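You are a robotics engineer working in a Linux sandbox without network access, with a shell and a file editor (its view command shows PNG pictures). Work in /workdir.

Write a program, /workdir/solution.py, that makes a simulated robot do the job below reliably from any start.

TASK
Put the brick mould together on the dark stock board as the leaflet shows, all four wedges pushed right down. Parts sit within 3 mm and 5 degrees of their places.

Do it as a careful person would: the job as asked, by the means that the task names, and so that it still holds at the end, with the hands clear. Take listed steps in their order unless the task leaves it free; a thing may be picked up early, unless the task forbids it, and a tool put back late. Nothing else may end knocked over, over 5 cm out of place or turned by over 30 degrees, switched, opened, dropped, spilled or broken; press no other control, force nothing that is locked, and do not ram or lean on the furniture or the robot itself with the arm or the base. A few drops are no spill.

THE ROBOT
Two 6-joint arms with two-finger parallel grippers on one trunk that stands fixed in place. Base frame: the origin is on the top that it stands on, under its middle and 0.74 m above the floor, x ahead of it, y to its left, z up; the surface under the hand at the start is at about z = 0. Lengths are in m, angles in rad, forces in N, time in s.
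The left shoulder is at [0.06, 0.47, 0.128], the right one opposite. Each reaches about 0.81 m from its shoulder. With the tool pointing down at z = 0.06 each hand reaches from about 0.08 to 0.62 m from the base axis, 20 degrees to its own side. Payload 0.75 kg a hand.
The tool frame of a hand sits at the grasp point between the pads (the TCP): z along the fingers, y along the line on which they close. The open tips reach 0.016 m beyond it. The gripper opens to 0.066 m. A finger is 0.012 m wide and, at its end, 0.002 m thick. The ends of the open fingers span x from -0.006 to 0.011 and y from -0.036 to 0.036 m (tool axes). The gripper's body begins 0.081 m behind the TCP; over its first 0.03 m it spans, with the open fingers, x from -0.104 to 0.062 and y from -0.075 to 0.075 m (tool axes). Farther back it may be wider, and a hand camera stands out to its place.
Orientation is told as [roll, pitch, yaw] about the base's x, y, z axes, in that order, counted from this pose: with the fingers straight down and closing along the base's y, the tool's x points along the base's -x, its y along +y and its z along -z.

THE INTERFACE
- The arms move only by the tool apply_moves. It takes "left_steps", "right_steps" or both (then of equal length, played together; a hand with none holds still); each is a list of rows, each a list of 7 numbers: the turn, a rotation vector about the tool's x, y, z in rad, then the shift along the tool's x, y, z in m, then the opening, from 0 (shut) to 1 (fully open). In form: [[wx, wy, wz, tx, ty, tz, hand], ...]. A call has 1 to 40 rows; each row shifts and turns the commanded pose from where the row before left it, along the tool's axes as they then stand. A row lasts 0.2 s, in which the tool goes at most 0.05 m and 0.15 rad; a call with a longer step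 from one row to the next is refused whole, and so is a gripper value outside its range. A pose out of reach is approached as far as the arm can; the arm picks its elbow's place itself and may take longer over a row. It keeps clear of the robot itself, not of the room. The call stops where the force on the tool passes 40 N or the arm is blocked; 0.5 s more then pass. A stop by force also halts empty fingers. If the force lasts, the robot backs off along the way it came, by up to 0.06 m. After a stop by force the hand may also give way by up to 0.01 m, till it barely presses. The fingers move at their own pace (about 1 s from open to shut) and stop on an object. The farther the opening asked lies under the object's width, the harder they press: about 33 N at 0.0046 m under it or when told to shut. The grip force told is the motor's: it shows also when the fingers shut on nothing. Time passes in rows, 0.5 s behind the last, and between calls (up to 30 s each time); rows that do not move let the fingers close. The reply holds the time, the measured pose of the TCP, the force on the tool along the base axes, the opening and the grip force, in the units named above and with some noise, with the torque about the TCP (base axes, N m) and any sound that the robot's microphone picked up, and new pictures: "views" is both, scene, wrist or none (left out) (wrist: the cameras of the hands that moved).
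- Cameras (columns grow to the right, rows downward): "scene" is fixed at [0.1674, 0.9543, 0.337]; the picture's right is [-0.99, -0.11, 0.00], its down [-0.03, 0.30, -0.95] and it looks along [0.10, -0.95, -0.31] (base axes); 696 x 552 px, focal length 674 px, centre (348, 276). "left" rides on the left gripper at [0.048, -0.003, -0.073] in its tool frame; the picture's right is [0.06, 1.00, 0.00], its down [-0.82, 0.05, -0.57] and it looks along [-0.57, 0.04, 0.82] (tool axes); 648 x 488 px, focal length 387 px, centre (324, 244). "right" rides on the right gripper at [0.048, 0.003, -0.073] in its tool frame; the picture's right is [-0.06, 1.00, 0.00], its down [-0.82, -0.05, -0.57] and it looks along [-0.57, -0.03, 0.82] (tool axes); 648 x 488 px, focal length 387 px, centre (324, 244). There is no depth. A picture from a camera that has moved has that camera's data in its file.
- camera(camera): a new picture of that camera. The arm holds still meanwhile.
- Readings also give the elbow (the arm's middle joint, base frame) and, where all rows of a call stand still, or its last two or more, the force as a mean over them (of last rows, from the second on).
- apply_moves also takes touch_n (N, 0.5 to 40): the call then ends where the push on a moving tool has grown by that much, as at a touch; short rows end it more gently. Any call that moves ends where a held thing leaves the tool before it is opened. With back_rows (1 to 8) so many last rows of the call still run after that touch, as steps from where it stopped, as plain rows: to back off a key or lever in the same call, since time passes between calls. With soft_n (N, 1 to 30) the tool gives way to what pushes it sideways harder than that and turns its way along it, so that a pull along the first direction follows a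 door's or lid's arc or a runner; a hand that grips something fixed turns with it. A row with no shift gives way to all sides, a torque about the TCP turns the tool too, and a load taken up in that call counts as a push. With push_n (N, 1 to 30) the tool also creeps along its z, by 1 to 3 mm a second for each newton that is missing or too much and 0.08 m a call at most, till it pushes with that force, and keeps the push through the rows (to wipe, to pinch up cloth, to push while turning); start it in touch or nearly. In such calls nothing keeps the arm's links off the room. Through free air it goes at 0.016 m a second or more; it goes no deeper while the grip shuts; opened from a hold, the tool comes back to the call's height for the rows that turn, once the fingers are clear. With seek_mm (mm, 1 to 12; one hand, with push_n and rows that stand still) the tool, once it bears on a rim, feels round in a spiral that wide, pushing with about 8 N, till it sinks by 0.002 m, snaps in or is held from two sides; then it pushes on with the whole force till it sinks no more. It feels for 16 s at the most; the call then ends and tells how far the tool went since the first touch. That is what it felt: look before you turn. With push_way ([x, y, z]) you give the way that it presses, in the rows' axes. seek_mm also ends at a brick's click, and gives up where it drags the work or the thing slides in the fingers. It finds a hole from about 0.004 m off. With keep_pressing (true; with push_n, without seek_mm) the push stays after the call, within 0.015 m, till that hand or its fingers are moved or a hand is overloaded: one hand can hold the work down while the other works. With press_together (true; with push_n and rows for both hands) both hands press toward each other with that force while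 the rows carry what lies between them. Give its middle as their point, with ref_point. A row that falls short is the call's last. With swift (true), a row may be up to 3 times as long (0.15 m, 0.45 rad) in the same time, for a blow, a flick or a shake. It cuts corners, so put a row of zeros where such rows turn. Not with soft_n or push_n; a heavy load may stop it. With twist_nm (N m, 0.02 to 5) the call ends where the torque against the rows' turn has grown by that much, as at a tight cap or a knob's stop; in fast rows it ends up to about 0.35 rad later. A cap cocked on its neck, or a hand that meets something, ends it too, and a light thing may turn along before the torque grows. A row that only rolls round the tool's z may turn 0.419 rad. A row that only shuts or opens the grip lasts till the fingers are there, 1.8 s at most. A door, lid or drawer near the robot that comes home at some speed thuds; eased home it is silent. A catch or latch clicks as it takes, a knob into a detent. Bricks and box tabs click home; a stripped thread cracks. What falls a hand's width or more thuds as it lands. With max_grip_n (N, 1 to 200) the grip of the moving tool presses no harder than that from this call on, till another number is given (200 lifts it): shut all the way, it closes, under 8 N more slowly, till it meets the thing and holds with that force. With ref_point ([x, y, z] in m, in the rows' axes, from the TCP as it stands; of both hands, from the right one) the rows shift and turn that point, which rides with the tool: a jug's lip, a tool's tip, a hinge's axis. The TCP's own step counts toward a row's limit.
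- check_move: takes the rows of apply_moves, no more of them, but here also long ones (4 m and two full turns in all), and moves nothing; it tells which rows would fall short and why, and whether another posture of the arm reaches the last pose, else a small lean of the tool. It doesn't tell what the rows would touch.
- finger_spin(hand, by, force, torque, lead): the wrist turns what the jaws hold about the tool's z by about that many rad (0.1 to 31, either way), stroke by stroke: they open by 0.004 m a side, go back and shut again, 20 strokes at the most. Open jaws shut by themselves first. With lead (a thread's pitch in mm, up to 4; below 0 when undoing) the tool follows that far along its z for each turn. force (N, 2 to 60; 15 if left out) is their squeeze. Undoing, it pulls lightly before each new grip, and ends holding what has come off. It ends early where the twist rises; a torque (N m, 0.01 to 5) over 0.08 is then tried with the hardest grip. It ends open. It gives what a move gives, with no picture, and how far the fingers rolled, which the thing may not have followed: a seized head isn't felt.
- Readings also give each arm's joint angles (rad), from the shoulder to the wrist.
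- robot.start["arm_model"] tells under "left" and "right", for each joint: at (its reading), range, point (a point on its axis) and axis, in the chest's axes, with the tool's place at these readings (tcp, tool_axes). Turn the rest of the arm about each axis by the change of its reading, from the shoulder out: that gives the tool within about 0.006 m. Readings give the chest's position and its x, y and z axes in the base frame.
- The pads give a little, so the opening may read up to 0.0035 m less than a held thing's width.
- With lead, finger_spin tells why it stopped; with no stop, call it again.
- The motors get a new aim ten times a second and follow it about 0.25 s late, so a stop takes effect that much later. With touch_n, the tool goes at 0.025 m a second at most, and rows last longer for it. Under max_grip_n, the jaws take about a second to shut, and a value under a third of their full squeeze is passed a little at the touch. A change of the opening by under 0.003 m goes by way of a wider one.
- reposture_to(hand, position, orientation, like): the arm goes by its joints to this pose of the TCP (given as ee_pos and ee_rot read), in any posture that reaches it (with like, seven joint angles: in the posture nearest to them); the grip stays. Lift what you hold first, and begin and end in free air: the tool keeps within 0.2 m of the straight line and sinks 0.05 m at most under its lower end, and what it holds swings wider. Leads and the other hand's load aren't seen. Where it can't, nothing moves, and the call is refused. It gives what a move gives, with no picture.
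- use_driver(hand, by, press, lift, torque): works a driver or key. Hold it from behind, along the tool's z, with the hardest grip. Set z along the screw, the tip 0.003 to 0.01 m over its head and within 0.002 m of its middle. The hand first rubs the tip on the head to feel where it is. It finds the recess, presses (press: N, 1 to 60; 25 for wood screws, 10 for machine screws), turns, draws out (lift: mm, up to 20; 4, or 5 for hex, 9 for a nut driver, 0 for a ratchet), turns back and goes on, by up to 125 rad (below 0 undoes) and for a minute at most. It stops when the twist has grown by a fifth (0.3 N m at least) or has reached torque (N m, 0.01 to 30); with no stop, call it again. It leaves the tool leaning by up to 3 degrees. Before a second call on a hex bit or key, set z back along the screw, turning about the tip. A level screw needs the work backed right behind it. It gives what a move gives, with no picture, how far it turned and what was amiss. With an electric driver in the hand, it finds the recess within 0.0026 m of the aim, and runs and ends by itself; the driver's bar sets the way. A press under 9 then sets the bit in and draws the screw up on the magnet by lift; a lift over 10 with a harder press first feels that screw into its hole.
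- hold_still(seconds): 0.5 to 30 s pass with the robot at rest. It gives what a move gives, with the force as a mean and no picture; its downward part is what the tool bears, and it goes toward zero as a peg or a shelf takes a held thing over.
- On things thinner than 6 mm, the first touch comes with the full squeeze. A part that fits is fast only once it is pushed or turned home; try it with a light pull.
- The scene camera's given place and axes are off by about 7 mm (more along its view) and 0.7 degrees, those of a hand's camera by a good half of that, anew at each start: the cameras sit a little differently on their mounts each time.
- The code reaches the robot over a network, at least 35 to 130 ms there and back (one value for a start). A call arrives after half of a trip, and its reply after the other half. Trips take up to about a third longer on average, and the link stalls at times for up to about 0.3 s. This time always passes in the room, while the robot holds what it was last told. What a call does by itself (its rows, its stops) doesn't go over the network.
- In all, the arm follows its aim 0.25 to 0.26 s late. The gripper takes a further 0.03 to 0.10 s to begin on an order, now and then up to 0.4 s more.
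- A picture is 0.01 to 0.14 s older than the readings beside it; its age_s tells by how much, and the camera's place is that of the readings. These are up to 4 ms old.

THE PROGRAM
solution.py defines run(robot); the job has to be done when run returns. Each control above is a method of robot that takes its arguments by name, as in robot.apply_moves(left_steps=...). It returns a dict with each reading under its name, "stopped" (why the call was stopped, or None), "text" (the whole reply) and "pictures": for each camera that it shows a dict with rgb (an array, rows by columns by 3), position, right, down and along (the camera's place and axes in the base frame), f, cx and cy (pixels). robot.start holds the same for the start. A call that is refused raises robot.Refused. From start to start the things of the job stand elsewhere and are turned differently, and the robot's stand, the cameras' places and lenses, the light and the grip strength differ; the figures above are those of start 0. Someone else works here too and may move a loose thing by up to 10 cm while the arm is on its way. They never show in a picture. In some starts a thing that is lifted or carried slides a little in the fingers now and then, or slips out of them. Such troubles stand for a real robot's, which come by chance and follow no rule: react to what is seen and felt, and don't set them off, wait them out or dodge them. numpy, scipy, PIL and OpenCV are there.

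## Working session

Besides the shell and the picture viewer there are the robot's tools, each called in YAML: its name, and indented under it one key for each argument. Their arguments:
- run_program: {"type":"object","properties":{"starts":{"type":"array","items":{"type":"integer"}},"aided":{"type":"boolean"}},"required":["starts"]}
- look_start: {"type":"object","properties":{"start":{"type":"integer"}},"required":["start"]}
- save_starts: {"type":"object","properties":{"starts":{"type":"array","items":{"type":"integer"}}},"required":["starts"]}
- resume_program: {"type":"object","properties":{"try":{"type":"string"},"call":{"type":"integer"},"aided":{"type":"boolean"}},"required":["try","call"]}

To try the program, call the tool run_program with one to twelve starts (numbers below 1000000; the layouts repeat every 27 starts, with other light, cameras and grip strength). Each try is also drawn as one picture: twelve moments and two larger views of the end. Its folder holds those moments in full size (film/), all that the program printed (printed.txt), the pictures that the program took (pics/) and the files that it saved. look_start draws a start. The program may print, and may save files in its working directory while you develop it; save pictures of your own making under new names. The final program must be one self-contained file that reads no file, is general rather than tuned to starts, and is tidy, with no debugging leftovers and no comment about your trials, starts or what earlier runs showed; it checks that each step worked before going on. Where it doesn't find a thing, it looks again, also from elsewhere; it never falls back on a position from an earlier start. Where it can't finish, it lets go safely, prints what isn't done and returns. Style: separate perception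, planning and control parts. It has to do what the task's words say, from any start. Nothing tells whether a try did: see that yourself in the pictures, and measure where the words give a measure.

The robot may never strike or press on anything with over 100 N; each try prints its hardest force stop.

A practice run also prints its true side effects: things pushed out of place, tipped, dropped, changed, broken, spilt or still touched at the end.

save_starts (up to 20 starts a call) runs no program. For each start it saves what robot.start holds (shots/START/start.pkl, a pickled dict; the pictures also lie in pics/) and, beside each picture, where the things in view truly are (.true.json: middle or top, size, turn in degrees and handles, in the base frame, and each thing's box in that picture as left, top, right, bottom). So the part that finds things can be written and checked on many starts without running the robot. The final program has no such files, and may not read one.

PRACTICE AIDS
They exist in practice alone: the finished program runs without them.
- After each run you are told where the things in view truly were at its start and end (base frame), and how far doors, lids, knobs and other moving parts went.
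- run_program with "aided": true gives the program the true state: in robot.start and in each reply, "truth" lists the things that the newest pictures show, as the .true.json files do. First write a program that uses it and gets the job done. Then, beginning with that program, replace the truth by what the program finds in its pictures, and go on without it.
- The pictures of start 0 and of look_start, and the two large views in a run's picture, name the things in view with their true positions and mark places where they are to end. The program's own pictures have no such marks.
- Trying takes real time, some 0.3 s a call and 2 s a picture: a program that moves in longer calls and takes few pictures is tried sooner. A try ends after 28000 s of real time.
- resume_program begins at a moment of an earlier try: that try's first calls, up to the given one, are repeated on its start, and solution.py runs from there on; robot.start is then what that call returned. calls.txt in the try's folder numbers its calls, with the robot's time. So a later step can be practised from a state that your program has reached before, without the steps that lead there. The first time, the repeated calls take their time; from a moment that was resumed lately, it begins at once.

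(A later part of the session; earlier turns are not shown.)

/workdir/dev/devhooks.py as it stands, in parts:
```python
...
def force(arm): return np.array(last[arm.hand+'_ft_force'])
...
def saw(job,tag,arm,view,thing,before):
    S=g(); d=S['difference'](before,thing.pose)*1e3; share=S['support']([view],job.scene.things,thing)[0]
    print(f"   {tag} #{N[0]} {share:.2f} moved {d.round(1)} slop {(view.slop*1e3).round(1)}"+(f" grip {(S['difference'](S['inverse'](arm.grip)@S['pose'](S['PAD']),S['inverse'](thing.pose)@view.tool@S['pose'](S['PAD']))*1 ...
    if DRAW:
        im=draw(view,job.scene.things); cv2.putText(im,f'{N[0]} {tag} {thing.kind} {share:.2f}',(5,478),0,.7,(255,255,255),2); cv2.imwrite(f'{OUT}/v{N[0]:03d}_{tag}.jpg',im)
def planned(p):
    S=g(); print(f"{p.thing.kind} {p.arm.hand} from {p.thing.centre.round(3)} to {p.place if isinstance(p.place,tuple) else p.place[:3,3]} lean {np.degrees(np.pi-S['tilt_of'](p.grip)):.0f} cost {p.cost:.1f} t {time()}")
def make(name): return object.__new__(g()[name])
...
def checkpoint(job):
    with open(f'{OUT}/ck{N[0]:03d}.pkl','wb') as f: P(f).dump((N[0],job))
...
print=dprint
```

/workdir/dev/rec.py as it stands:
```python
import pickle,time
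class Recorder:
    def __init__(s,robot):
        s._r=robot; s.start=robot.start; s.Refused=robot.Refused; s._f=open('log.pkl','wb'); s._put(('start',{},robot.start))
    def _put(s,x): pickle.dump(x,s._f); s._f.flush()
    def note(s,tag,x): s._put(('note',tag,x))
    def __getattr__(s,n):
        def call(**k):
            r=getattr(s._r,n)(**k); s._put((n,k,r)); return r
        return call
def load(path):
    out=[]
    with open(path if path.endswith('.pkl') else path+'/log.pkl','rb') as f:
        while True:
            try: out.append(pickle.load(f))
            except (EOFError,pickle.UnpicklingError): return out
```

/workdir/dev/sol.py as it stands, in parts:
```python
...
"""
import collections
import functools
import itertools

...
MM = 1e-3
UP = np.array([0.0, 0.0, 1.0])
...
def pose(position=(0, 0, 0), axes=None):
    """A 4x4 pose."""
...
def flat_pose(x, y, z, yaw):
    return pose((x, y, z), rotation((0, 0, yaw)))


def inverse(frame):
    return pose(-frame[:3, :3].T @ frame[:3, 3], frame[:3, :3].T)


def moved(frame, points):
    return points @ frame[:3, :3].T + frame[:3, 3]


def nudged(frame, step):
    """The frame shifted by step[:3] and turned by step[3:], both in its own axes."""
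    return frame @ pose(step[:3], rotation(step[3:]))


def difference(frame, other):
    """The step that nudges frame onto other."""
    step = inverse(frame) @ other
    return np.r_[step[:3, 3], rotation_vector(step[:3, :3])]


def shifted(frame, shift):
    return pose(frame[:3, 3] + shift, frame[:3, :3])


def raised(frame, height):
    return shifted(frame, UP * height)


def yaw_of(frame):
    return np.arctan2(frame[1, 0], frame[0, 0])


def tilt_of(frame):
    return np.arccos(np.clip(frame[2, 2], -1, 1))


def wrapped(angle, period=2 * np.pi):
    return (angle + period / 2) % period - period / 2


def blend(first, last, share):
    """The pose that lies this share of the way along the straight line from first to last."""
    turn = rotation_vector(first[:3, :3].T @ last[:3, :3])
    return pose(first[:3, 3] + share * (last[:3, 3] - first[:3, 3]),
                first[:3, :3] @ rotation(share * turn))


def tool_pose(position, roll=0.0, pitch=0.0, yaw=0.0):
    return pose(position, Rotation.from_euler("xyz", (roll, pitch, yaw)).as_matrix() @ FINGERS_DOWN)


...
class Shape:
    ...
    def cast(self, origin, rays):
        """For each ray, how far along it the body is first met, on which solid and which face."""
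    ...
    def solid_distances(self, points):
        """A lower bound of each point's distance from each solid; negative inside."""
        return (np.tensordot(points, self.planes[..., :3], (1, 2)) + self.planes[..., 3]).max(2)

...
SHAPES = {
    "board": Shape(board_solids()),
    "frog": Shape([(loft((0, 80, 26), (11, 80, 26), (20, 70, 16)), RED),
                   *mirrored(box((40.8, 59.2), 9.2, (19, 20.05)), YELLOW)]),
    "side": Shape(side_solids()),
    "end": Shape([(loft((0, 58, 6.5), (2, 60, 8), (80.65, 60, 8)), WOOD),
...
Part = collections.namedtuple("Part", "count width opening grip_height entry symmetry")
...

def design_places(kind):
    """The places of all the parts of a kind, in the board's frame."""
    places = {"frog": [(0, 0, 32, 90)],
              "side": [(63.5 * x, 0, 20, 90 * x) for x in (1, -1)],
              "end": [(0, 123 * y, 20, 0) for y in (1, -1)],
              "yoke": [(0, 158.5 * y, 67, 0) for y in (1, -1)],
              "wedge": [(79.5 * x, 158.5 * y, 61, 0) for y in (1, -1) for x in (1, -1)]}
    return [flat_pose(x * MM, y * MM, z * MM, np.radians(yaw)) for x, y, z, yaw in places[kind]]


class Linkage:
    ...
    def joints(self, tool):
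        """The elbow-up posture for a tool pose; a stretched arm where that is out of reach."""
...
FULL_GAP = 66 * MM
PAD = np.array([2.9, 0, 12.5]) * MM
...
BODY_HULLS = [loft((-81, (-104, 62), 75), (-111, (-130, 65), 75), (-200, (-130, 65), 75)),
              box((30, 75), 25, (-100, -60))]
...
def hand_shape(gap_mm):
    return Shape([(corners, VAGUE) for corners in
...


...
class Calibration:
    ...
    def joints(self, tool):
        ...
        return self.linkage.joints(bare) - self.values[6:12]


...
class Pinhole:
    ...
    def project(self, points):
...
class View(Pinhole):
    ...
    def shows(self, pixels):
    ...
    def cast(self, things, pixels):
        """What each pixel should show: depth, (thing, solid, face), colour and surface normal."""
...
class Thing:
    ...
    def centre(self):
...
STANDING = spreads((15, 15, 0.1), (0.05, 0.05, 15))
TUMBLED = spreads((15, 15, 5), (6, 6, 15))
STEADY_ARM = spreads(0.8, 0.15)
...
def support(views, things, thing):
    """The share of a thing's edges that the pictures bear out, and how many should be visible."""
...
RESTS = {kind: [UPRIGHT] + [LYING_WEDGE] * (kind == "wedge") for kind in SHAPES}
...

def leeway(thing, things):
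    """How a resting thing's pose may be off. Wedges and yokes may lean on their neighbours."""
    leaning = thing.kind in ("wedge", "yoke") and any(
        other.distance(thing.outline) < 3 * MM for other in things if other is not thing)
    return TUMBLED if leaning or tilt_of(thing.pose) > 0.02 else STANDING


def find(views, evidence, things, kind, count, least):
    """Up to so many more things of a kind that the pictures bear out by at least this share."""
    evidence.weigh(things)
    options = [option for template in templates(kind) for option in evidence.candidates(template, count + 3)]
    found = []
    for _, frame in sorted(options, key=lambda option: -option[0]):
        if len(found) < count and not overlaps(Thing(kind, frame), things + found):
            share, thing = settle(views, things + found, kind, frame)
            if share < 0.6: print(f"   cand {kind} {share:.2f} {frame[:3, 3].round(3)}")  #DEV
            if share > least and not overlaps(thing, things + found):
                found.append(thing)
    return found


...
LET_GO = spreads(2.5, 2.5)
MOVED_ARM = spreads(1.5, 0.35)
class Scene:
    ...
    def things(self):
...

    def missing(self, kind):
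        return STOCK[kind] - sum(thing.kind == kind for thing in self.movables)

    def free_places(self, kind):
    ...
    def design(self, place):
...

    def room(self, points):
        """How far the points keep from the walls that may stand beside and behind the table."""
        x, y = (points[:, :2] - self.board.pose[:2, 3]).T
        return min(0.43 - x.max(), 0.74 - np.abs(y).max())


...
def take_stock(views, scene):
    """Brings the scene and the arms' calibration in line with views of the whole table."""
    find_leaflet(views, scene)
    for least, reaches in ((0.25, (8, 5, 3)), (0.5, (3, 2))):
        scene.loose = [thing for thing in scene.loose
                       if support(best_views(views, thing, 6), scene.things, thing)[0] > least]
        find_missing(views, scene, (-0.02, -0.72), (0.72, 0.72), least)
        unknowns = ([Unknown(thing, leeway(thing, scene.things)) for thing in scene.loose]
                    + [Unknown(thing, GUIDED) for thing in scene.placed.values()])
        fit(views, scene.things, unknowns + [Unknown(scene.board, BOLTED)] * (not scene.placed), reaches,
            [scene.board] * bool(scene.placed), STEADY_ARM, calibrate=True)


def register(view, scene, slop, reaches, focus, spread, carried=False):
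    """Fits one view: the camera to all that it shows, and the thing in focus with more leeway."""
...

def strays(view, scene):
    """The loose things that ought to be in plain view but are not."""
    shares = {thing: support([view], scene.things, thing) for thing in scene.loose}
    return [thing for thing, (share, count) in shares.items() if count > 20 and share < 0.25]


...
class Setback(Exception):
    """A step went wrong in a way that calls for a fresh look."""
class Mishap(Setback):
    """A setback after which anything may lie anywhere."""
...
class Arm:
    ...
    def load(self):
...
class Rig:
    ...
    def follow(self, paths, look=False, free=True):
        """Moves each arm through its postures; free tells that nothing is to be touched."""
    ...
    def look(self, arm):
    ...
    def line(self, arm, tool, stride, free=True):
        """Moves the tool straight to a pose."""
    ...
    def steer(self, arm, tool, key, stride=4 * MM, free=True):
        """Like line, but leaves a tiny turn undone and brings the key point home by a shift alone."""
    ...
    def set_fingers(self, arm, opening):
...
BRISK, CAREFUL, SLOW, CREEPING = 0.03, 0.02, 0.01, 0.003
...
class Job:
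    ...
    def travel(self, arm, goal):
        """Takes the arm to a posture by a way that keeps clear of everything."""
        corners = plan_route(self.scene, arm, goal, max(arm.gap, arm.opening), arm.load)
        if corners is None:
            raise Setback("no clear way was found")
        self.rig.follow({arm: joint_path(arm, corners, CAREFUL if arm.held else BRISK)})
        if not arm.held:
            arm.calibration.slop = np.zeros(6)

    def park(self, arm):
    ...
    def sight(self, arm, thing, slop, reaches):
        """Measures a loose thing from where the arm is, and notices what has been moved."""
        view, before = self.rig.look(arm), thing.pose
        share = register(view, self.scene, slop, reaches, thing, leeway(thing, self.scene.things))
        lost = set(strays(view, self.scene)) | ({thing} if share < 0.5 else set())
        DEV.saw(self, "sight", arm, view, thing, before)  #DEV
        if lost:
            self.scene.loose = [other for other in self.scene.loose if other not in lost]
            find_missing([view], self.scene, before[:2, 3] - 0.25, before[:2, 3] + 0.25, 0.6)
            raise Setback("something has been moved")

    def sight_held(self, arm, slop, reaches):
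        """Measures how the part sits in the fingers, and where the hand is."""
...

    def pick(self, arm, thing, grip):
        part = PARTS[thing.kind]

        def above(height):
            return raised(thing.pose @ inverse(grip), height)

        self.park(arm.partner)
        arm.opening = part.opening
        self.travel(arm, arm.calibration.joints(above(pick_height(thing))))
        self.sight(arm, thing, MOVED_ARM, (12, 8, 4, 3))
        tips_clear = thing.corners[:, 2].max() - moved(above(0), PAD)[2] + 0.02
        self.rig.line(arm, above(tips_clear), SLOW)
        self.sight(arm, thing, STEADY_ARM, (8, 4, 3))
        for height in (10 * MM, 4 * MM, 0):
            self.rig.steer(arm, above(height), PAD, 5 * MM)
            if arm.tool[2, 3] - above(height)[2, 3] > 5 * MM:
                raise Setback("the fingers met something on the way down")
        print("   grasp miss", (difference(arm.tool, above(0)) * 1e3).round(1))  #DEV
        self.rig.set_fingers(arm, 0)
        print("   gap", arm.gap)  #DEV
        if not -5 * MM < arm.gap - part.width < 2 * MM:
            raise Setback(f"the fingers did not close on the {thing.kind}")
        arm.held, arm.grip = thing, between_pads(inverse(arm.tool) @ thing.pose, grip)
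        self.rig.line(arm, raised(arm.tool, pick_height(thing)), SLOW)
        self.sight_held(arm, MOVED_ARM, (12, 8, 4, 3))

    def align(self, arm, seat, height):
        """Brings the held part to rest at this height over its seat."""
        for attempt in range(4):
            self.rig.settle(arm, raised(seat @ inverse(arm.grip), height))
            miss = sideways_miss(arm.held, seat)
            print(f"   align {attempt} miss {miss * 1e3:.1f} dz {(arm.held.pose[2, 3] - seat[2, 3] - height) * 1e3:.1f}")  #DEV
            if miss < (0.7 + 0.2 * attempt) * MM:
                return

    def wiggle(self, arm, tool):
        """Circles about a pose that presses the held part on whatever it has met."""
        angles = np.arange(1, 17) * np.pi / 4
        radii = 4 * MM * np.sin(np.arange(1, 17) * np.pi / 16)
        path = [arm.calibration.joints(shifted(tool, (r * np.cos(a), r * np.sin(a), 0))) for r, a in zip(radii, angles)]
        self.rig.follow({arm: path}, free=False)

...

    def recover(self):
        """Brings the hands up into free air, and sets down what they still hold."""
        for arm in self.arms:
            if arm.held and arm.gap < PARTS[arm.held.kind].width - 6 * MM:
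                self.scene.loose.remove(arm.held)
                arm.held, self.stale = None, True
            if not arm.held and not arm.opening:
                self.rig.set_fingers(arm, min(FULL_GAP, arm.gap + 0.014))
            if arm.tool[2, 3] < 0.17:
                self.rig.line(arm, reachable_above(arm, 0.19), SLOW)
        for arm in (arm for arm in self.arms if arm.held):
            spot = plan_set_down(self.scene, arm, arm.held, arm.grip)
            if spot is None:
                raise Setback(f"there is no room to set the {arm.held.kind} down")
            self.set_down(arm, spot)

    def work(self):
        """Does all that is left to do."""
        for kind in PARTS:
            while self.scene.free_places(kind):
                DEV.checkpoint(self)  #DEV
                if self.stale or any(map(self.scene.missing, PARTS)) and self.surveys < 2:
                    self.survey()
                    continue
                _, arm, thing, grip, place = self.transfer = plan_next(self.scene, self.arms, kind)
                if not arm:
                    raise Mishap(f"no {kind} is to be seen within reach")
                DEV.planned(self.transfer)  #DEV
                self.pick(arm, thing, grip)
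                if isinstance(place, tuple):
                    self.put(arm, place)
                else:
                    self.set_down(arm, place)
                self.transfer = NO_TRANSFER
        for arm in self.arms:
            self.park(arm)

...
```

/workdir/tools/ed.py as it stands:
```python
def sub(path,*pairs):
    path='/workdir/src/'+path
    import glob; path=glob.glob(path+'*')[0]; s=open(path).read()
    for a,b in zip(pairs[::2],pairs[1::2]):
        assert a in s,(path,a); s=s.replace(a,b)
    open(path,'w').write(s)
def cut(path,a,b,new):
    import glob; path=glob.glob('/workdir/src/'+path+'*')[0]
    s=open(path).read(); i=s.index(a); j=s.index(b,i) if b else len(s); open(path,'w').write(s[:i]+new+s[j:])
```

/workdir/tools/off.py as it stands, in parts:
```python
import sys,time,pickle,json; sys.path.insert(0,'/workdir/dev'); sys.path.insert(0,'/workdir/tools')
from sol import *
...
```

```bash
cd /workdir && cat > src/m4_plan.py <<'E'
# ======================================================================================
# Planning: clearance, routes, grips, and what to move where
# ======================================================================================

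BONE_RADIUS = 0.06
LOOKING_DISTANCE = 0.08
AWKWARD = 6


def clearance(scene, arm, postures, gap, obstacles, load=None):
    """The least distance of the arm, its hand and its load (a shape and a grip) from the obstacles."""
    tools = [arm.calibration.tool(q) for q in postures]
    bodies = [(hand_shape(round(gap / MM)), tools)]
    if load:
        bodies.append((load[0], [tool @ load[1] for tool in tools]))
    spikes = np.vstack([thing.corners for thing in obstacles])
    bones = [arm.linkage.bones(q) for q in postures]
    every_bone = np.vstack(bones)
    gaps = [scene.room(every_bone) - BONE_RADIUS]
    gaps += [thing.distance(every_bone, 2 * BONE_RADIUS) - BONE_RADIUS
             for thing in obstacles if thing.kind != "foot"]
    for shape, frames in bodies:
        points = np.vstack([moved(frame, shape.outline) for frame in frames])
        gaps += [points[:, 2].min(), scene.room(points), *(thing.distance(points) for thing in obstacles),
                 shape.distance(np.vstack([moved(inverse(frame), spikes) for frame in frames]))]
    if load:
        own = np.vstack([moved(inverse(frame), points[:7]) for frame, points in zip(bodies[1][1], bones)])
        gaps.append(load[0].distance(own, 2 * BONE_RADIUS) - BONE_RADIUS)
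    return min(gaps)


def joint_path(arm, corners, stride):
    """Postures along straight lines in joint space, starting and ending gently.

    From one to the next the tool goes about a stride at most, or turns by three times as much.
    """
    fine = np.vstack([corners[:1]] + [np.linspace(a, b, 7)[1:] for a, b in zip(corners, corners[1:])])
    tools = [arm.linkage.tool(q) for q in fine]
    steps = np.array([difference(a, b) for a, b in zip(tools, tools[1:])])
    lengths = np.maximum(np.linalg.norm(steps[:, :3], axis=1), np.linalg.norm(steps[:, 3:], axis=1) / 3.3)
    marks = np.r_[0, np.cumsum(np.maximum(lengths, np.abs(np.diff(fine, axis=0)).max(1) / 5) + 1e-9)]
    count = int(marks[-1] / stride) + 4
    paces = np.minimum(np.minimum(np.arange(count) + 0.7, np.arange(count)[::-1] + 0.5) / 3, 1)
    stops = np.cumsum(paces) / paces.sum() * marks[-1]
    return list(np.array([np.interp(stops, marks, joint) for joint in fine.T]).T)


def level_turn(linkage, start, goal, share):
    """The tool's axes part of the way between two postures, turning so that a load stays level."""
    first, last = linkage.tool(start), linkage.tool(goal)
    rough = goal[0] - start[0] - goal[5] + start[5]
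    turn = rough + wrapped(np.arctan2(*last[1::-1, 1]) - np.arctan2(*first[1::-1, 1]) - rough)
    return (flat_pose(0, 0, 0, share * turn) @ blend(first, flat_pose(0, 0, 0, -turn) @ last, share))[:3, :3]


def detour(linkage, start, goal, shift, turning, level):
    """The corners of a way whose middle is shifted, and which turns between two shares of its length."""
    corners = [start]
    for share, bulge in ((0.12, 0.8), (0.3, 1), (0.5, 1), (0.7, 1), (0.88, 0.8)):
        turned = np.interp(share, turning, (0, 1))
        tool = linkage.tool(start + (goal - start) * np.r_[[share] * 5, turned])
        axes = level_turn(linkage, start, goal, turned) if level else tool[:3, :3]
        corners.append(linkage.joints(pose(tool[:3, 3] + bulge * shift, axes)))
    return np.array(corners + [goal])


def plan_route(scene, arm, start, goal, gap, obstacles, load=None):
    """The corners of a way through joint space that keeps clear of the obstacles, or None."""
    ends = clearance(scene, arm, [start, goal], gap, obstacles, load)
    wanted, chance = min(0.022, ends - 2 * MM), np.random.default_rng(0)
    best, tried = (min(6 * MM, ends - 4 * MM), None), 0
    for attempt in range(400):
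        boldness = min(attempt / 60, 1)
        shift = np.r_[chance.normal(size=2) * 0.07 * boldness, chance.random() * 0.14 * boldness ** 0.4]
        turning = (0, 1) + chance.random(2) * (0.45, -0.45) * boldness
        corners = detour(arm.linkage, start, goal, shift, turning, level=load and (attempt < 30 or attempt % 3))
        if min(map(arm.linkage.slack, corners[1:-1])) > 0.03 and np.abs(np.diff(corners, axis=0)).max() < np.pi:
            free = clearance(scene, arm, joint_path(arm, corners, 0.025), gap, obstacles, load)
            best, tried = max(best, (free, corners), key=lambda option: option[0]), tried + 1
            if best[1] is not None and best[0] >= wanted - max(0, tried - 25) * 0.3 * MM or tried > 90:
                break
    return best[1]


def reachable_above(arm, height):
    """The pose straight above the tool that is nearest this height and within reach."""
    tools = [raised(arm.tool, rise) for rise in np.linspace(height - arm.tool[2, 3], 0, 8)]
    return next((tool for tool in tools if arm.linkage.slack(arm.calibration.joints(tool)) > -0.03), arm.tool)


@functools.cache
def grips(kind):
    """The ways to hold a part: its pose in the tool's axes, and by how much the hand leans."""
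    part, options = PARTS[kind], []
    for lean in np.radians([k for k in range(-80, 81, 5) if k % 10 == 0 or 20 < abs(k) < 50]):
        for turn in np.arange(0, 2 * np.pi, np.pi / max(2, part.symmetry) * 2):
            height = part.grip_height + 3 * MM * abs(np.sin(lean)) * (kind == "frog")
            grip = pose(PAD) @ inverse(tool_pose((0, 0, height), pitch=lean, yaw=turn))
            outline = moved(grip, SHAPES[kind].outline)
            if hand_shape(FULL_GAP / MM).solid_distances(outline)[:, -len(BODY_HULLS):].min() > 4 * MM:
                options.append((grip, abs(lean)))
    return options


def holds(arms, kind):
    """Each arm and grip for a kind of part, as (cost, arm, grip), the likeliest first."""
    return sorted(((4 * lean ** 2 + sum(failed is grip for failed in arm.failed_grips), arm, grip)
                   for grip, lean in grips(kind) for arm in arms), key=lambda hold: hold[0])


def between_pads(measured, planned):
    """A grip as the closing pads leave it: of its departure from the plan, the part in their plane."""
    slip = difference(pose(PAD), measured @ inverse(planned) @ pose(PAD))
    return nudged(pose(PAD), slip * (1, 0, 1, 0, 1, 0)) @ pose(-PAD) @ planned


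def visit_cost(scene, arm, tool, height, gap, obstacles):
    """How awkward a tool pose is, with the ways straight up and straight back; inf if impossible."""
    tools = ([raised(tool, rise) for rise in (0, 7 * MM, height / 2, height)]
             + [backed(tool, LOOKING_DISTANCE * share) for share in (0.5, 1)])
    postures = [arm.calibration.joints(each) for each in tools]
    slack = min(map(arm.linkage.slack, postures))
    if slack < 0.03 or np.ptp([q[5] for q in postures]) > 1:
        return np.inf
    around = clearance(scene, arm, postures[1:], gap, obstacles)
    if around < 2 * MM or clearance(scene, arm, postures[:1], gap, obstacles) < 0.5 * MM:
        return np.inf
    return 0.25 / slack + (max(0, 9 * MM - around) / (2 * MM)) ** 2


def lift_height(thing):
    return max(0.105 - thing.outline[:, 2].min(), 0.04)


def pick_cost(scene, arm, thing, grip, obstacles):
    return visit_cost(scene, arm, thing.pose @ inverse(grip), lift_height(thing),
                      PARTS[thing.kind].opening, obstacles)


def turned_seats(kind, seat):
    symmetry = PARTS[kind].symmetry
    return [nudged(seat, (0, 0, 0, 0, 0, 2 * np.pi * k / symmetry)) for k in range(symmetry)]


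def nearest_seat(kind, seat, frame):
    return min(turned_seats(kind, seat), key=lambda turned: abs(wrapped(yaw_of(turned) - yaw_of(frame))))


def best_seat(scene, arm, place, grip, obstacles, roll=0):
    """The cost and the pose of the easiest way round to put a part in, coming from this tool roll."""
    part, options = PARTS[place[0]], []
    for seat in turned_seats(place[0], scene.seat(place)):
        tool = seat @ inverse(grip)
        turn = abs(arm.calibration.joints(tool)[5] - roll)
        options.append((0.05 * turn ** 2 + visit_cost(scene, arm, tool, part.hover, part.width + 0.014, obstacles),
                        seat))
    return min(options, key=lambda option: option[0])


def sideways_miss(thing, seat):
    """How far the lower corners of a part are from lying over their places."""
    lower = thing.shape.corners[thing.shape.corners[:, 2] < 5 * MM]
    return np.linalg.norm((moved(thing.pose, lower) - moved(seat, lower))[:, :2], axis=1).max()


# The place is one of the mould's, or None if the thing is only to be set down at the goal.
Transfer = collections.namedtuple("Transfer", "cost arm thing grip goal place")
NO_TRANSFER = Transfer(np.inf, None, None, None, None, None)


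def best_transfers(scene, arms, thing, obstacles):
    """For each free place, the easiest way to take the thing there."""
    places = scene.free_places(thing.kind)
    best = [NO_TRANSFER] * len(places)
    for cost, arm, grip in holds(arms, thing.kind):
        if cost + 0.5 < max(transfer.cost for transfer in best):
            cost += pick_cost(scene, arm, thing, grip, obstacles)
            roll = arm.calibration.joints(thing.pose @ inverse(grip))[5]
            for k, place in enumerate(places):
                if cost < best[k].cost:
                    extra, seat = best_seat(scene, arm, place, grip, obstacles, roll)
                    if cost + extra < best[k].cost:
                        best[k] = Transfer(cost + extra, arm, thing, grip, seat, place)
    return best


def plan_transfer(scene, arms, kind, *ignored):
    """The easiest transfer once the loose parts of a kind are shared out among the free places."""
    table = [best_transfers(scene, arms, thing, scene.without(thing, *ignored))
             for thing in scene.loose if thing.kind == kind]
    if not table:
        return NO_TRANSFER
    pairs = linear_sum_assignment([[min(transfer.cost, 1e3) for transfer in row] for row in table])
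    return min((table[row][column] for row, column in zip(*pairs)), key=lambda transfer: transfer.cost)


def distance_from_mould(scene, thing):
    return min(Thing(kind, scene.design((kind, number))).distance(thing.outline, 0.2)
               for kind, part in PARTS.items() for number in range(part.count))


def easy_to_take(scene, thing, options, obstacles):
    """The cost of the first of these holds that can take the thing without being awkward, or inf."""
    totals = (cost + pick_cost(scene, arm, thing, grip, obstacles) for cost, arm, grip in options if cost < AWKWARD)
    return next((total for total in totals if total < AWKWARD), np.inf)


def in_the_way(scene, arms, thing):
    """Whether a part lies where the mould is to stand, or where the mould will shut it in."""
    distance, later = distance_from_mould(scene, thing), scene.foreseen(thing.kind)
    return distance < 0.012 or distance < 0.12 and easy_to_take(
        later, thing, holds(arms, thing.kind), later.without(thing)) == np.inf


def free_spots(scene, thing):
    """Poses in which a thing could rest on the table, well clear of all else, the nearest first."""
    rest, others = nearest_rest(thing), scene.without(thing)
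    grid = [np.array((x, y)) for x in np.arange(0.15, 0.56, 0.04) for y in np.arange(-0.6, 0.61, 0.04)]
    for x, y in sorted(grid, key=lambda spot: np.linalg.norm(spot - thing.centre[:2])):
        if min(other.distance(np.array([(x, y, 0.01)])) for other in others) > 0.05:
            for yaw in np.radians(np.arange(0, 360, 30)):
                spot = Thing(thing.kind, flat_pose(x, y, 0, yaw) @ rest)
                if min(other.distance(spot.outline) for other in others) > 0.04:
                    yield spot


def plan_set_down(scene, arm, thing, grip, onward=None):
    """Where an arm can set a thing down, such that one of the onward holds can take it again."""
    later, roll = scene.foreseen(thing.kind), arm.calibration.joints(thing.pose @ inverse(grip))[5]

    def cost_at(spot):
        cost = (pick_cost(scene, arm, spot, grip, scene.without(thing))
                + 0.05 * (arm.calibration.joints(spot.pose @ inverse(grip))[5] - roll) ** 2)
        if onward is None or cost == np.inf:
            return cost
        return cost + easy_to_take(later, spot, onward, later.without(thing))

    costs = ((cost_at(spot), spot.pose) for spot in free_spots(scene, thing))
    feasible = itertools.islice((option for option in costs if option[0] < np.inf), 10)
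    return min(feasible, key=lambda option: option[0], default=(np.inf, None))[1]


def plan_relay(scene, arms, thing):
    """A transfer to a spot on the table from which the thing can be taken to a free place."""
    later = scene.foreseen(thing.kind)
    onward = [(cost, arm, grip) for cost, arm, grip in holds(arms, thing.kind) if cost < AWKWARD and any(
        best_seat(later, arm, place, grip, later.without(*later.loose))[0] < AWKWARD
        for place in later.free_places(thing.kind))]
    takes = [(pick_cost(scene, arm, thing, grip, scene.without(thing))
              + cost / 4 + 3 * (np.pi - tilt_of(thing.pose @ inverse(grip))) ** 2, arm, grip)
             for cost, arm, grip in holds(arms, thing.kind)]
    for cost, arm, grip in sorted(takes, key=lambda take: take[0])[:4]:
        spot = plan_set_down(scene, arm, thing, grip, onward) if cost < np.inf else None
        if spot is not None:
            return Transfer(cost, arm, thing, grip, spot, None)
    return NO_TRANSFER


def candidate_transfers(scene, arms, kind):
    """What might be moved next: what is in the way, a part of this kind, or what hinders that."""
    others = [thing for thing in scene.loose if thing.kind in PARTS and thing.kind != kind]
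    yield from (plan_relay(scene, arms, thing) for thing in others if in_the_way(scene, arms, thing))
    yield plan_transfer(scene, arms, kind)
    yield from (plan_relay(scene, arms, thing) for thing in scene.loose if thing.kind == kind)
    yield from (plan_relay(scene, arms, thing) for thing in others if plan_transfer(scene, arms, kind, thing).arm)


def can_carry(scene, transfer):
    _, arm, thing, grip, goal, _ = transfer
    part = PARTS[thing.kind]
    ends = [arm.calibration.joints(raised(frame @ inverse(grip), height))
            for frame, height in ((thing.pose, lift_height(thing)), (goal, part.hover))]
    return plan_route(scene, arm, *ends, part.width, scene.without(thing), (thing.shape, grip)) is not None


def plan_next(scene, arms, kind):
    """The next transfer. A grip with which the thing cannot be carried is counted as failed."""
    for _ in range(8):
        transfer = next((each for each in candidate_transfers(scene, arms, kind) if each.arm), NO_TRANSFER)
        if not transfer.arm or can_carry(scene, transfer):
            break
        print("   cannot carry", transfer.arm.hand, transfer.cost)  #DEV
        transfer.arm.failed_grips += [transfer.grip] * 3
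    return transfer
E
cat > /tmp/e.py <<'E'
import sys; sys.path.insert(0,'/workdir/tools')
from ed import *
sub('m0','import collections\n','import collections\nimport copy\n','''def yaw_of(''','''def backed(tool, distance):
    return shifted(tool, -distance * tool[:3, 2])


def yaw_of(''')
cut('m1b','Part = ','def design_places','''Part = collections.namedtuple("Part", "count width opening grip_height entry hover symmetry")

# In the leaflet's order. The entry is how far above its seat a part first meets what guides it,
# and the hover how far above its seat it arrives.
PARTS = {
    "frog": Part(1, 52 * MM, 66 * MM, 7.5 * MM, 11 * MM, 40 * MM, 2),
    "side": Part(2, 18 * MM, 36 * MM, 64 * MM, 12 * MM, 55 * MM, 1),
    "end": Part(2, 16 * MM, 34 * MM, 65 * MM, 82 * MM, 100 * MM, 2),
    "yoke": Part(2, 23 * MM, 40 * MM, 37.5 * MM, 5 * MM, 55 * MM, 2),
    "wedge": Part(4, 20 * MM, 38 * MM, 51.5 * MM, 42 * MM, 60 * MM, 4),
}


''')
cut('m3d','def leeway(','def find(','''def nearest_rest(thing):
    """The way of resting on the table that is most like the thing's present pose."""
    turned = [rest @ flat_pose(0, 0, 0, k * np.pi / 2) for rest in RESTS[thing.kind]
              for k in range(4 if tilt_of(rest) > 1 else 1)]
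    return max(turned, key=lambda rest: rest[2, :3] @ thing.pose[2, :3])


def leeway(thing, things):
    """How a resting thing's pose may be off. Wedges and yokes may lean on their neighbours."""
    leaning = thing.kind in ("wedge", "yoke") and any(
        other.distance(thing.outline) < 3 * MM for other in things if other is not thing)
    askew = np.abs(nearest_rest(thing)[2] - thing.pose[2]) > (0.02, 0.02, 0.02, 2 * MM)
    return TUMBLED if leaning or askew.any() else STANDING


''')
sub('m3e','''    def missing(self, kind):''','''    def without(self, *things):
        return [thing for thing in self.things if thing not in things]

    def foreseen(self, kind):
        """The scene as it will be when the turn of this kind of part has come."""
        earlier, later = list(itertools.takewhile(lambda other: other != kind, PARTS)), copy.copy(self)
        later.loose = [thing for thing in self.loose if thing.kind not in earlier]
        later.placed = self.placed | {place: Thing(other, self.design(place))
                                      for other in earlier for place in self.free_places(other)}
        return later

    def missing(self, kind):''','''    def room(self, points):''','''    def accept(self, thing):
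        """Counts a loose part as placed if it sits right in a free place. Tells whether it does."""
        for place in self.free_places(thing.kind) if thing.kind in PARTS else ():
            seat = nearest_seat(thing.kind, self.seat(place), thing.pose)
            step = np.abs(difference(seat, thing.pose))
            if sideways_miss(thing, seat) < 4 * MM and step[2] < 3.5 * MM and step[3:].max() < 0.07:
                thing.pose = flat_pose(*thing.pose[:2, 3], seat[2, 3], yaw_of(thing.pose))
                self.loose.remove(thing)
                self.placed[place] = thing
                return True
        return False

    def forget(self, things):
        self.loose = [thing for thing in self.loose if thing not in things]
        self.placed = {place: thing for place, thing in self.placed.items() if thing not in things}

    def room(self, points):''','''[scene.board] * bool(scene.placed), STEADY_ARM, calibrate=True)
''','''[scene.board] * bool(scene.placed), STEADY_ARM, calibrate=True)
    for thing in list(scene.loose):
        scene.accept(thing)
''')
cut('m3e','def strays(','','''def in_plain_view(view, things, thing):
    pixels, depth = view.project(thing.outline + 0.2 * (thing.centre - thing.outline))
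    met = view.cast(things, pixels)[1][:, 0] == things.index(thing)
    return (met & view.shows(pixels) & (depth > 0.02) & (depth < 0.35)).mean() > 0.5


def strays(view, scene):
    """The loose things that ought to be in plain view but are not."""
    return [thing for thing in scene.loose if in_plain_view(view, scene.things, thing)
            and support([view], scene.things, thing)[0] < 0.2]
''')
sub('m6','''        corners = plan_route(self.scene, arm, goal, max(arm.gap, arm.opening), arm.load)''',
'''        obstacles = self.scene.without(arm.held) + [arm.partner.body]
        corners = plan_route(self.scene, arm, arm.q, goal, max(arm.gap, arm.opening), obstacles, arm.load)''',
'''            self.scene.loose = [other for other in self.scene.loose if other not in lost]
''','''            self.scene.forget(lost)
''')
cut('m6','    def pick(','    def align','''    def pick(self, arm, thing, grip):
        part = PARTS[thing.kind]

        def short_by(distance):
            return backed(thing.pose @ inverse(grip), distance)

        self.park(arm.partner)
        arm.opening = part.opening
        self.travel(arm, arm.calibration.joints(short_by(LOOKING_DISTANCE)))
        self.sight(arm, thing, MOVED_ARM, (14, 8, 4, 3))
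        self.rig.line(arm, short_by(35 * MM), SLOW)
        self.sight(arm, thing, STEADY_ARM, (8, 4, 3))
        for distance in (10 * MM, 4 * MM, 0):
            self.rig.steer(arm, short_by(distance), PAD, 5 * MM)
            if difference(arm.tool, short_by(distance))[2] > 6 * MM:
                raise Setback("the fingers met something on their way")
        print("   grasp miss", (difference(arm.tool, short_by(0)) * 1e3).round(1))  #DEV
        self.rig.set_fingers(arm, 0)
        if not -5 * MM < arm.gap - part.width < 2 * MM:
            raise Mishap(f"the fingers did not close on the {thing.kind}")
        arm.held, arm.grip = thing, between_pads(inverse(arm.tool) @ thing.pose, grip)
        self.rig.line(arm, raised(arm.tool, lift_height(thing)), SLOW)
        self.sight_held(arm, MOVED_ARM, (12, 8, 4, 3))

''')
cut('m6','    def wiggle(','    def recover','''    def wiggle(self, arm, seat, height):
        """Works the held part to and fro, mostly across its width, while it is pressed to this height."""
        along = 0 if arm.held.kind == "yoke" else 3 * MM
        sways = [np.sin(k * np.pi / 20) * np.array([along * np.cos(k * np.pi / 4), 4.5 * MM * np.sin(k * np.pi / 4), 0])
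                 for k in range(1, 21)]
        path = [arm.calibration.joints(seat @ pose(sway + UP * height) @ inverse(arm.grip)) for sway in sways]
        self.rig.follow({arm: path}, free=False)

    def lower(self, arm, seat):
        """Lets the held part down into its seat and presses it home. Tells whether it got there."""
        kind, key = arm.held.kind, moved(arm.grip, arm.held.shape.low * UP)
        for height in [*np.arange(PARTS[kind].entry - 7 * MM, 3 * MM, -0.025), -7 * MM if kind == "wedge" else -4 * MM]:
            self.rig.steer(arm, raised(seat @ inverse(arm.grip), height), key, CREEPING, free=False)
            allowed = height + 5.5 * MM if height > 0 else 1.5 * MM
            left = arm.held.pose[2, 3] - seat[2, 3]
            print(f"   lower {height * 1e3:.0f} at {left * 1e3:.1f} miss {sideways_miss(arm.held, seat) * 1e3:.1f}", DEV.force(arm))  #DEV
            if left > allowed or kind == "yoke" and left > -0.5 * MM:
                self.wiggle(arm, seat, left - 7 * MM)
                print(f"   wiggled at {(arm.held.pose[2, 3] - seat[2, 3]) * 1e3:.1f} miss {sideways_miss(arm.held, seat) * 1e3:.1f}", DEV.force(arm))  #DEV
                if arm.held.pose[2, 3] - seat[2, 3] > allowed:
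                    return False
        return True

    def let_go(self, arm):
        """Stops pressing, opens the fingers and draws back to where the thing can be seen."""
        thing = arm.held
        self.rig.line(arm, arm.tool, SLOW, free=False)
        arm.held = None
        self.rig.set_fingers(arm, min(FULL_GAP, PARTS[thing.kind].width + 0.014))
        self.rig.line(arm, backed(arm.tool, LOOKING_DISTANCE), SLOW)

    def put(self, arm, place):
        thing, kind, part = arm.held, place[0], PARTS[place[0]]
        cost, seat = best_seat(self.scene, arm, place, arm.grip, self.scene.without(thing), arm.q[5])
        if cost == np.inf:
            raise Setback(f"the {kind} cannot be put in as it is held")
        self.travel(arm, arm.calibration.joints(raised(seat @ inverse(arm.grip), part.hover)))
        self.sight_held(arm, MOVED_ARM, (12, 8, 4, 3))
        DEV.checkpoint(self)  #DEV
        for _ in range(4):
            seat = nearest_seat(kind, self.scene.seat(place), thing.pose)
            self.rig.line(arm, raised(seat @ inverse(arm.grip), part.entry + 12 * MM), SLOW)
            self.sight_held(arm, STEADY_ARM, (6, 4, 3))
            seat = nearest_seat(kind, self.scene.seat(place), thing.pose)
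            self.align(arm, seat, part.entry + 8 * MM)
            if self.lower(arm, seat):
                break
        else:
            raise Setback(f"the {kind} will not go in")
        self.let_go(arm)
        thing.pose = seat
        view = self.rig.look(arm)
        share = register(view, self.scene, MOVED_ARM, (8, 4, 3), thing, LET_GO)
        DEV.saw(self, "placed", arm, view, thing, seat)  #DEV
        if share < 0.4:
            raise Mishap(f"the {kind} is not to be seen in its place")
        if not self.scene.accept(thing):
            raise Setback(f"the {kind} is not right in its place")

    def set_down(self, arm, spot):
        """Puts the held part down on the table in this pose."""
        thing = arm.held
        self.travel(arm, arm.calibration.joints(raised(spot @ inverse(arm.grip), PARTS[thing.kind].hover)))
        self.sight_held(arm, MOVED_ARM, (12, 8, 4, 3))
        self.rig.line(arm, raised(spot @ inverse(arm.grip), 15 * MM), SLOW)
        self.align(arm, spot, 10 * MM)
        self.rig.steer(arm, raised(spot @ inverse(arm.grip), -3 * MM), PAD, CREEPING, free=False)
        self.let_go(arm)
        thing.pose = spot
        self.sight(arm, thing, MOVED_ARM, (12, 8, 4, 3))

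''')
sub('m6','_, arm, thing, grip, place = self.transfer','_, arm, thing, grip, goal, place = self.transfer','if isinstance(place, tuple):','if place:','self.set_down(arm, place)','self.set_down(arm, goal)',
'''                self.scene.loose.remove(arm.held)
''','''                self.scene.forget([arm.held])
''')
E
python3 /tmp/e.py && sed -i 's/to {p.place if isinstance(p.place,tuple) else p.place\[:3,3\]}/to {p.place or p.goal[:3,3]}/' dev/devhooks.py && python3 tools/build.py dev && cat tools/t_plan.py
```

```text
1764 lines
from off import *
def truth_scene(S):
    st=pickle.load(open(f'/workdir/shots/{S}/start.pkl','rb'))
    class R: start=st
    rig=Rig(R); sc=Scene([a.linkage.shoulder for a in rig.arms]); T=truth(S); sides=[]
    for t in T:
        kind,dy=KIND[t['name']]
        if kind=='leaflet': dy=90
        M=flat_pose(*t['centre'][:2],t['foot_top_z'][0],np.radians(t['yaw']+dy))
        if t['tilt']>60: M=flat_pose(.297,-.351,0,np.radians(205))@LYING_WEDGE
        sc.loose.append(Thing(kind,M))
    return rig,sc
BOARD=pickle.load(open('/workdir/out/boards.pkl','rb'))
PARK=[0,-.1,1.5,0,1.74,0]
if __name__=='__main__':
  for S in map(int,sys.argv[1:]):
    rig,sc=truth_scene(S); sc.board=Thing('board',pose((*BOARD[S],0))); t0=time.time(); out=[]
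    for a in rig.arms: a.q=a.own_side(PARK)
    for kind in PARTS:
        while sc.free_places(kind):
            P=plan_transfers(sc,rig.arms,kind)
            if not P or P[0].cost==np.inf:
                out.append(f'{kind}:NONE'); pl=sc.free_places(kind)[0]; th=[t for t in sc.loose if t.kind==kind]
                if th: sc.loose.remove(th[0])
                sc.placed[pl]=Thing(kind,sc.seat(pl)); continue
            p=P[0]; a=p.arm; th=p.thing
            q1=a.calibration.joints(raised(th.pose@inverse(p.grip),pick_height(th))); r1=plan_route(sc,a,q1,PARTS[kind].opening); a.q=q1
            seat=min(turned_seats(kind,sc.seat(p.place)),key=lambda s:seat_cost(sc,a,kind,s,p.grip,[th]))
            a.held,a.grip=th,p.grip; q2=a.calibration.joints(raised(seat@inverse(p.grip),hover_height(kind))); r2=plan_route(sc,a,q2,PARTS[kind].width,a.load)
            a.held=None; th.pose=seat; sc.loose.remove(th); sc.placed[p.place]=th; a.q=a.own_side(PARK)
            out.append(f"{kind[0]}{a.hand[0].upper()}{np.degrees(np.pi-tilt_of(p.grip)):.0f}/{p.cost:.0f}"+('' if r1 else '!r1')+('' if r2 else '!r2'))
    print(S,np.round(BOARD[S],2),' '.join(out),round(time.time()-t0),flush=True)
```

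```bash
cd /workdir && ls && wc -l src/*.py && cat tools/t_plan.py
```

```text
dev
out
pics
runs
shots
solution.py
src
start0
tools
  103 src/m0_geometry.py
  153 src/m1a_solids.py
   23 src/m1b_parts.py
   48 src/m2a_linkage.py
   30 src/m2b_hand.py
   39 src/m3a_calibration.py
  233 src/m3b_view.py
  109 src/m3c_fit.py
  153 src/m3d_find.py
  171 src/m3e_scene.py
  284 src/m4_plan.py
  173 src/m5_control.py
  243 src/m6_job.py
 1762 total
from off import *
def truth_scene(S):
    st=pickle.load(open(f'/workdir/shots/{S}/start.pkl','rb'))
    class R: start=st
    rig=Rig(R); sc=Scene([a.linkage.shoulder for a in rig.arms]); T=truth(S); sides=[]
    for t in T:
        kind,dy=KIND[t['name']]
        if kind=='leaflet': dy=90
        M=flat_pose(*t['centre'][:2],t['foot_top_z'][0],np.radians(t['yaw']+dy))
        if t['tilt']>60: M=flat_pose(.297,-.351,0,np.radians(205))@LYING_WEDGE
        sc.loose.append(Thing(kind,M))
    return rig,sc
BOARD=pickle.load(open('/workdir/out/boards.pkl','rb'))
PARK=[0,-.1,1.5,0,1.74,0]
if __name__=='__main__':
  for S in map(int,sys.argv[1:]):
    rig,sc=truth_scene(S); sc.board=Thing('board',pose((*BOARD[S],0))); t0=time.time(); out=[]
    for a in rig.arms: a.q=a.own_side(PARK)
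    for kind in PARTS:
        while sc.free_places(kind):
            P=plan_transfers(sc,rig.arms,kind)
            if not P or P[0].cost==np.inf:
                out.append(f'{kind}:NONE'); pl=sc.free_places(kind)[0]; th=[t for t in sc.loose if t.kind==kind]
                if th: sc.loose.remove(th[0])
                sc.placed[pl]=Thing(kind,sc.seat(pl)); continue
            p=P[0]; a=p.arm; th=p.thing
            q1=a.calibration.joints(raised(th.pose@inverse(p.grip),pick_height(th))); r1=plan_route(sc,a,q1,PARTS[kind].opening); a.q=q1
            seat=min(turned_seats(kind,sc.seat(p.place)),key=lambda s:seat_cost(sc,a,kind,s,p.grip,[th]))
            a.held,a.grip=th,p.grip; q2=a.calibration.joints(raised(seat@inverse(p.grip),hover_height(kind))); r2=plan_route(sc,a,q2,PARTS[kind].width,a.load)
            a.held=None; th.pose=seat; sc.loose.remove(th); sc.placed[p.place]=th; a.q=a.own_side(PARK)
            out.append(f"{kind[0]}{a.hand[0].upper()}{np.degrees(np.pi-tilt_of(p.grip)):.0f}/{p.cost:.0f}"+('' if r1 else '!r1')+('' if r2 else '!r2'))
    print(S,np.round(BOARD[S],2),' '.join(out),round(time.time()-t0),flush=True)
```

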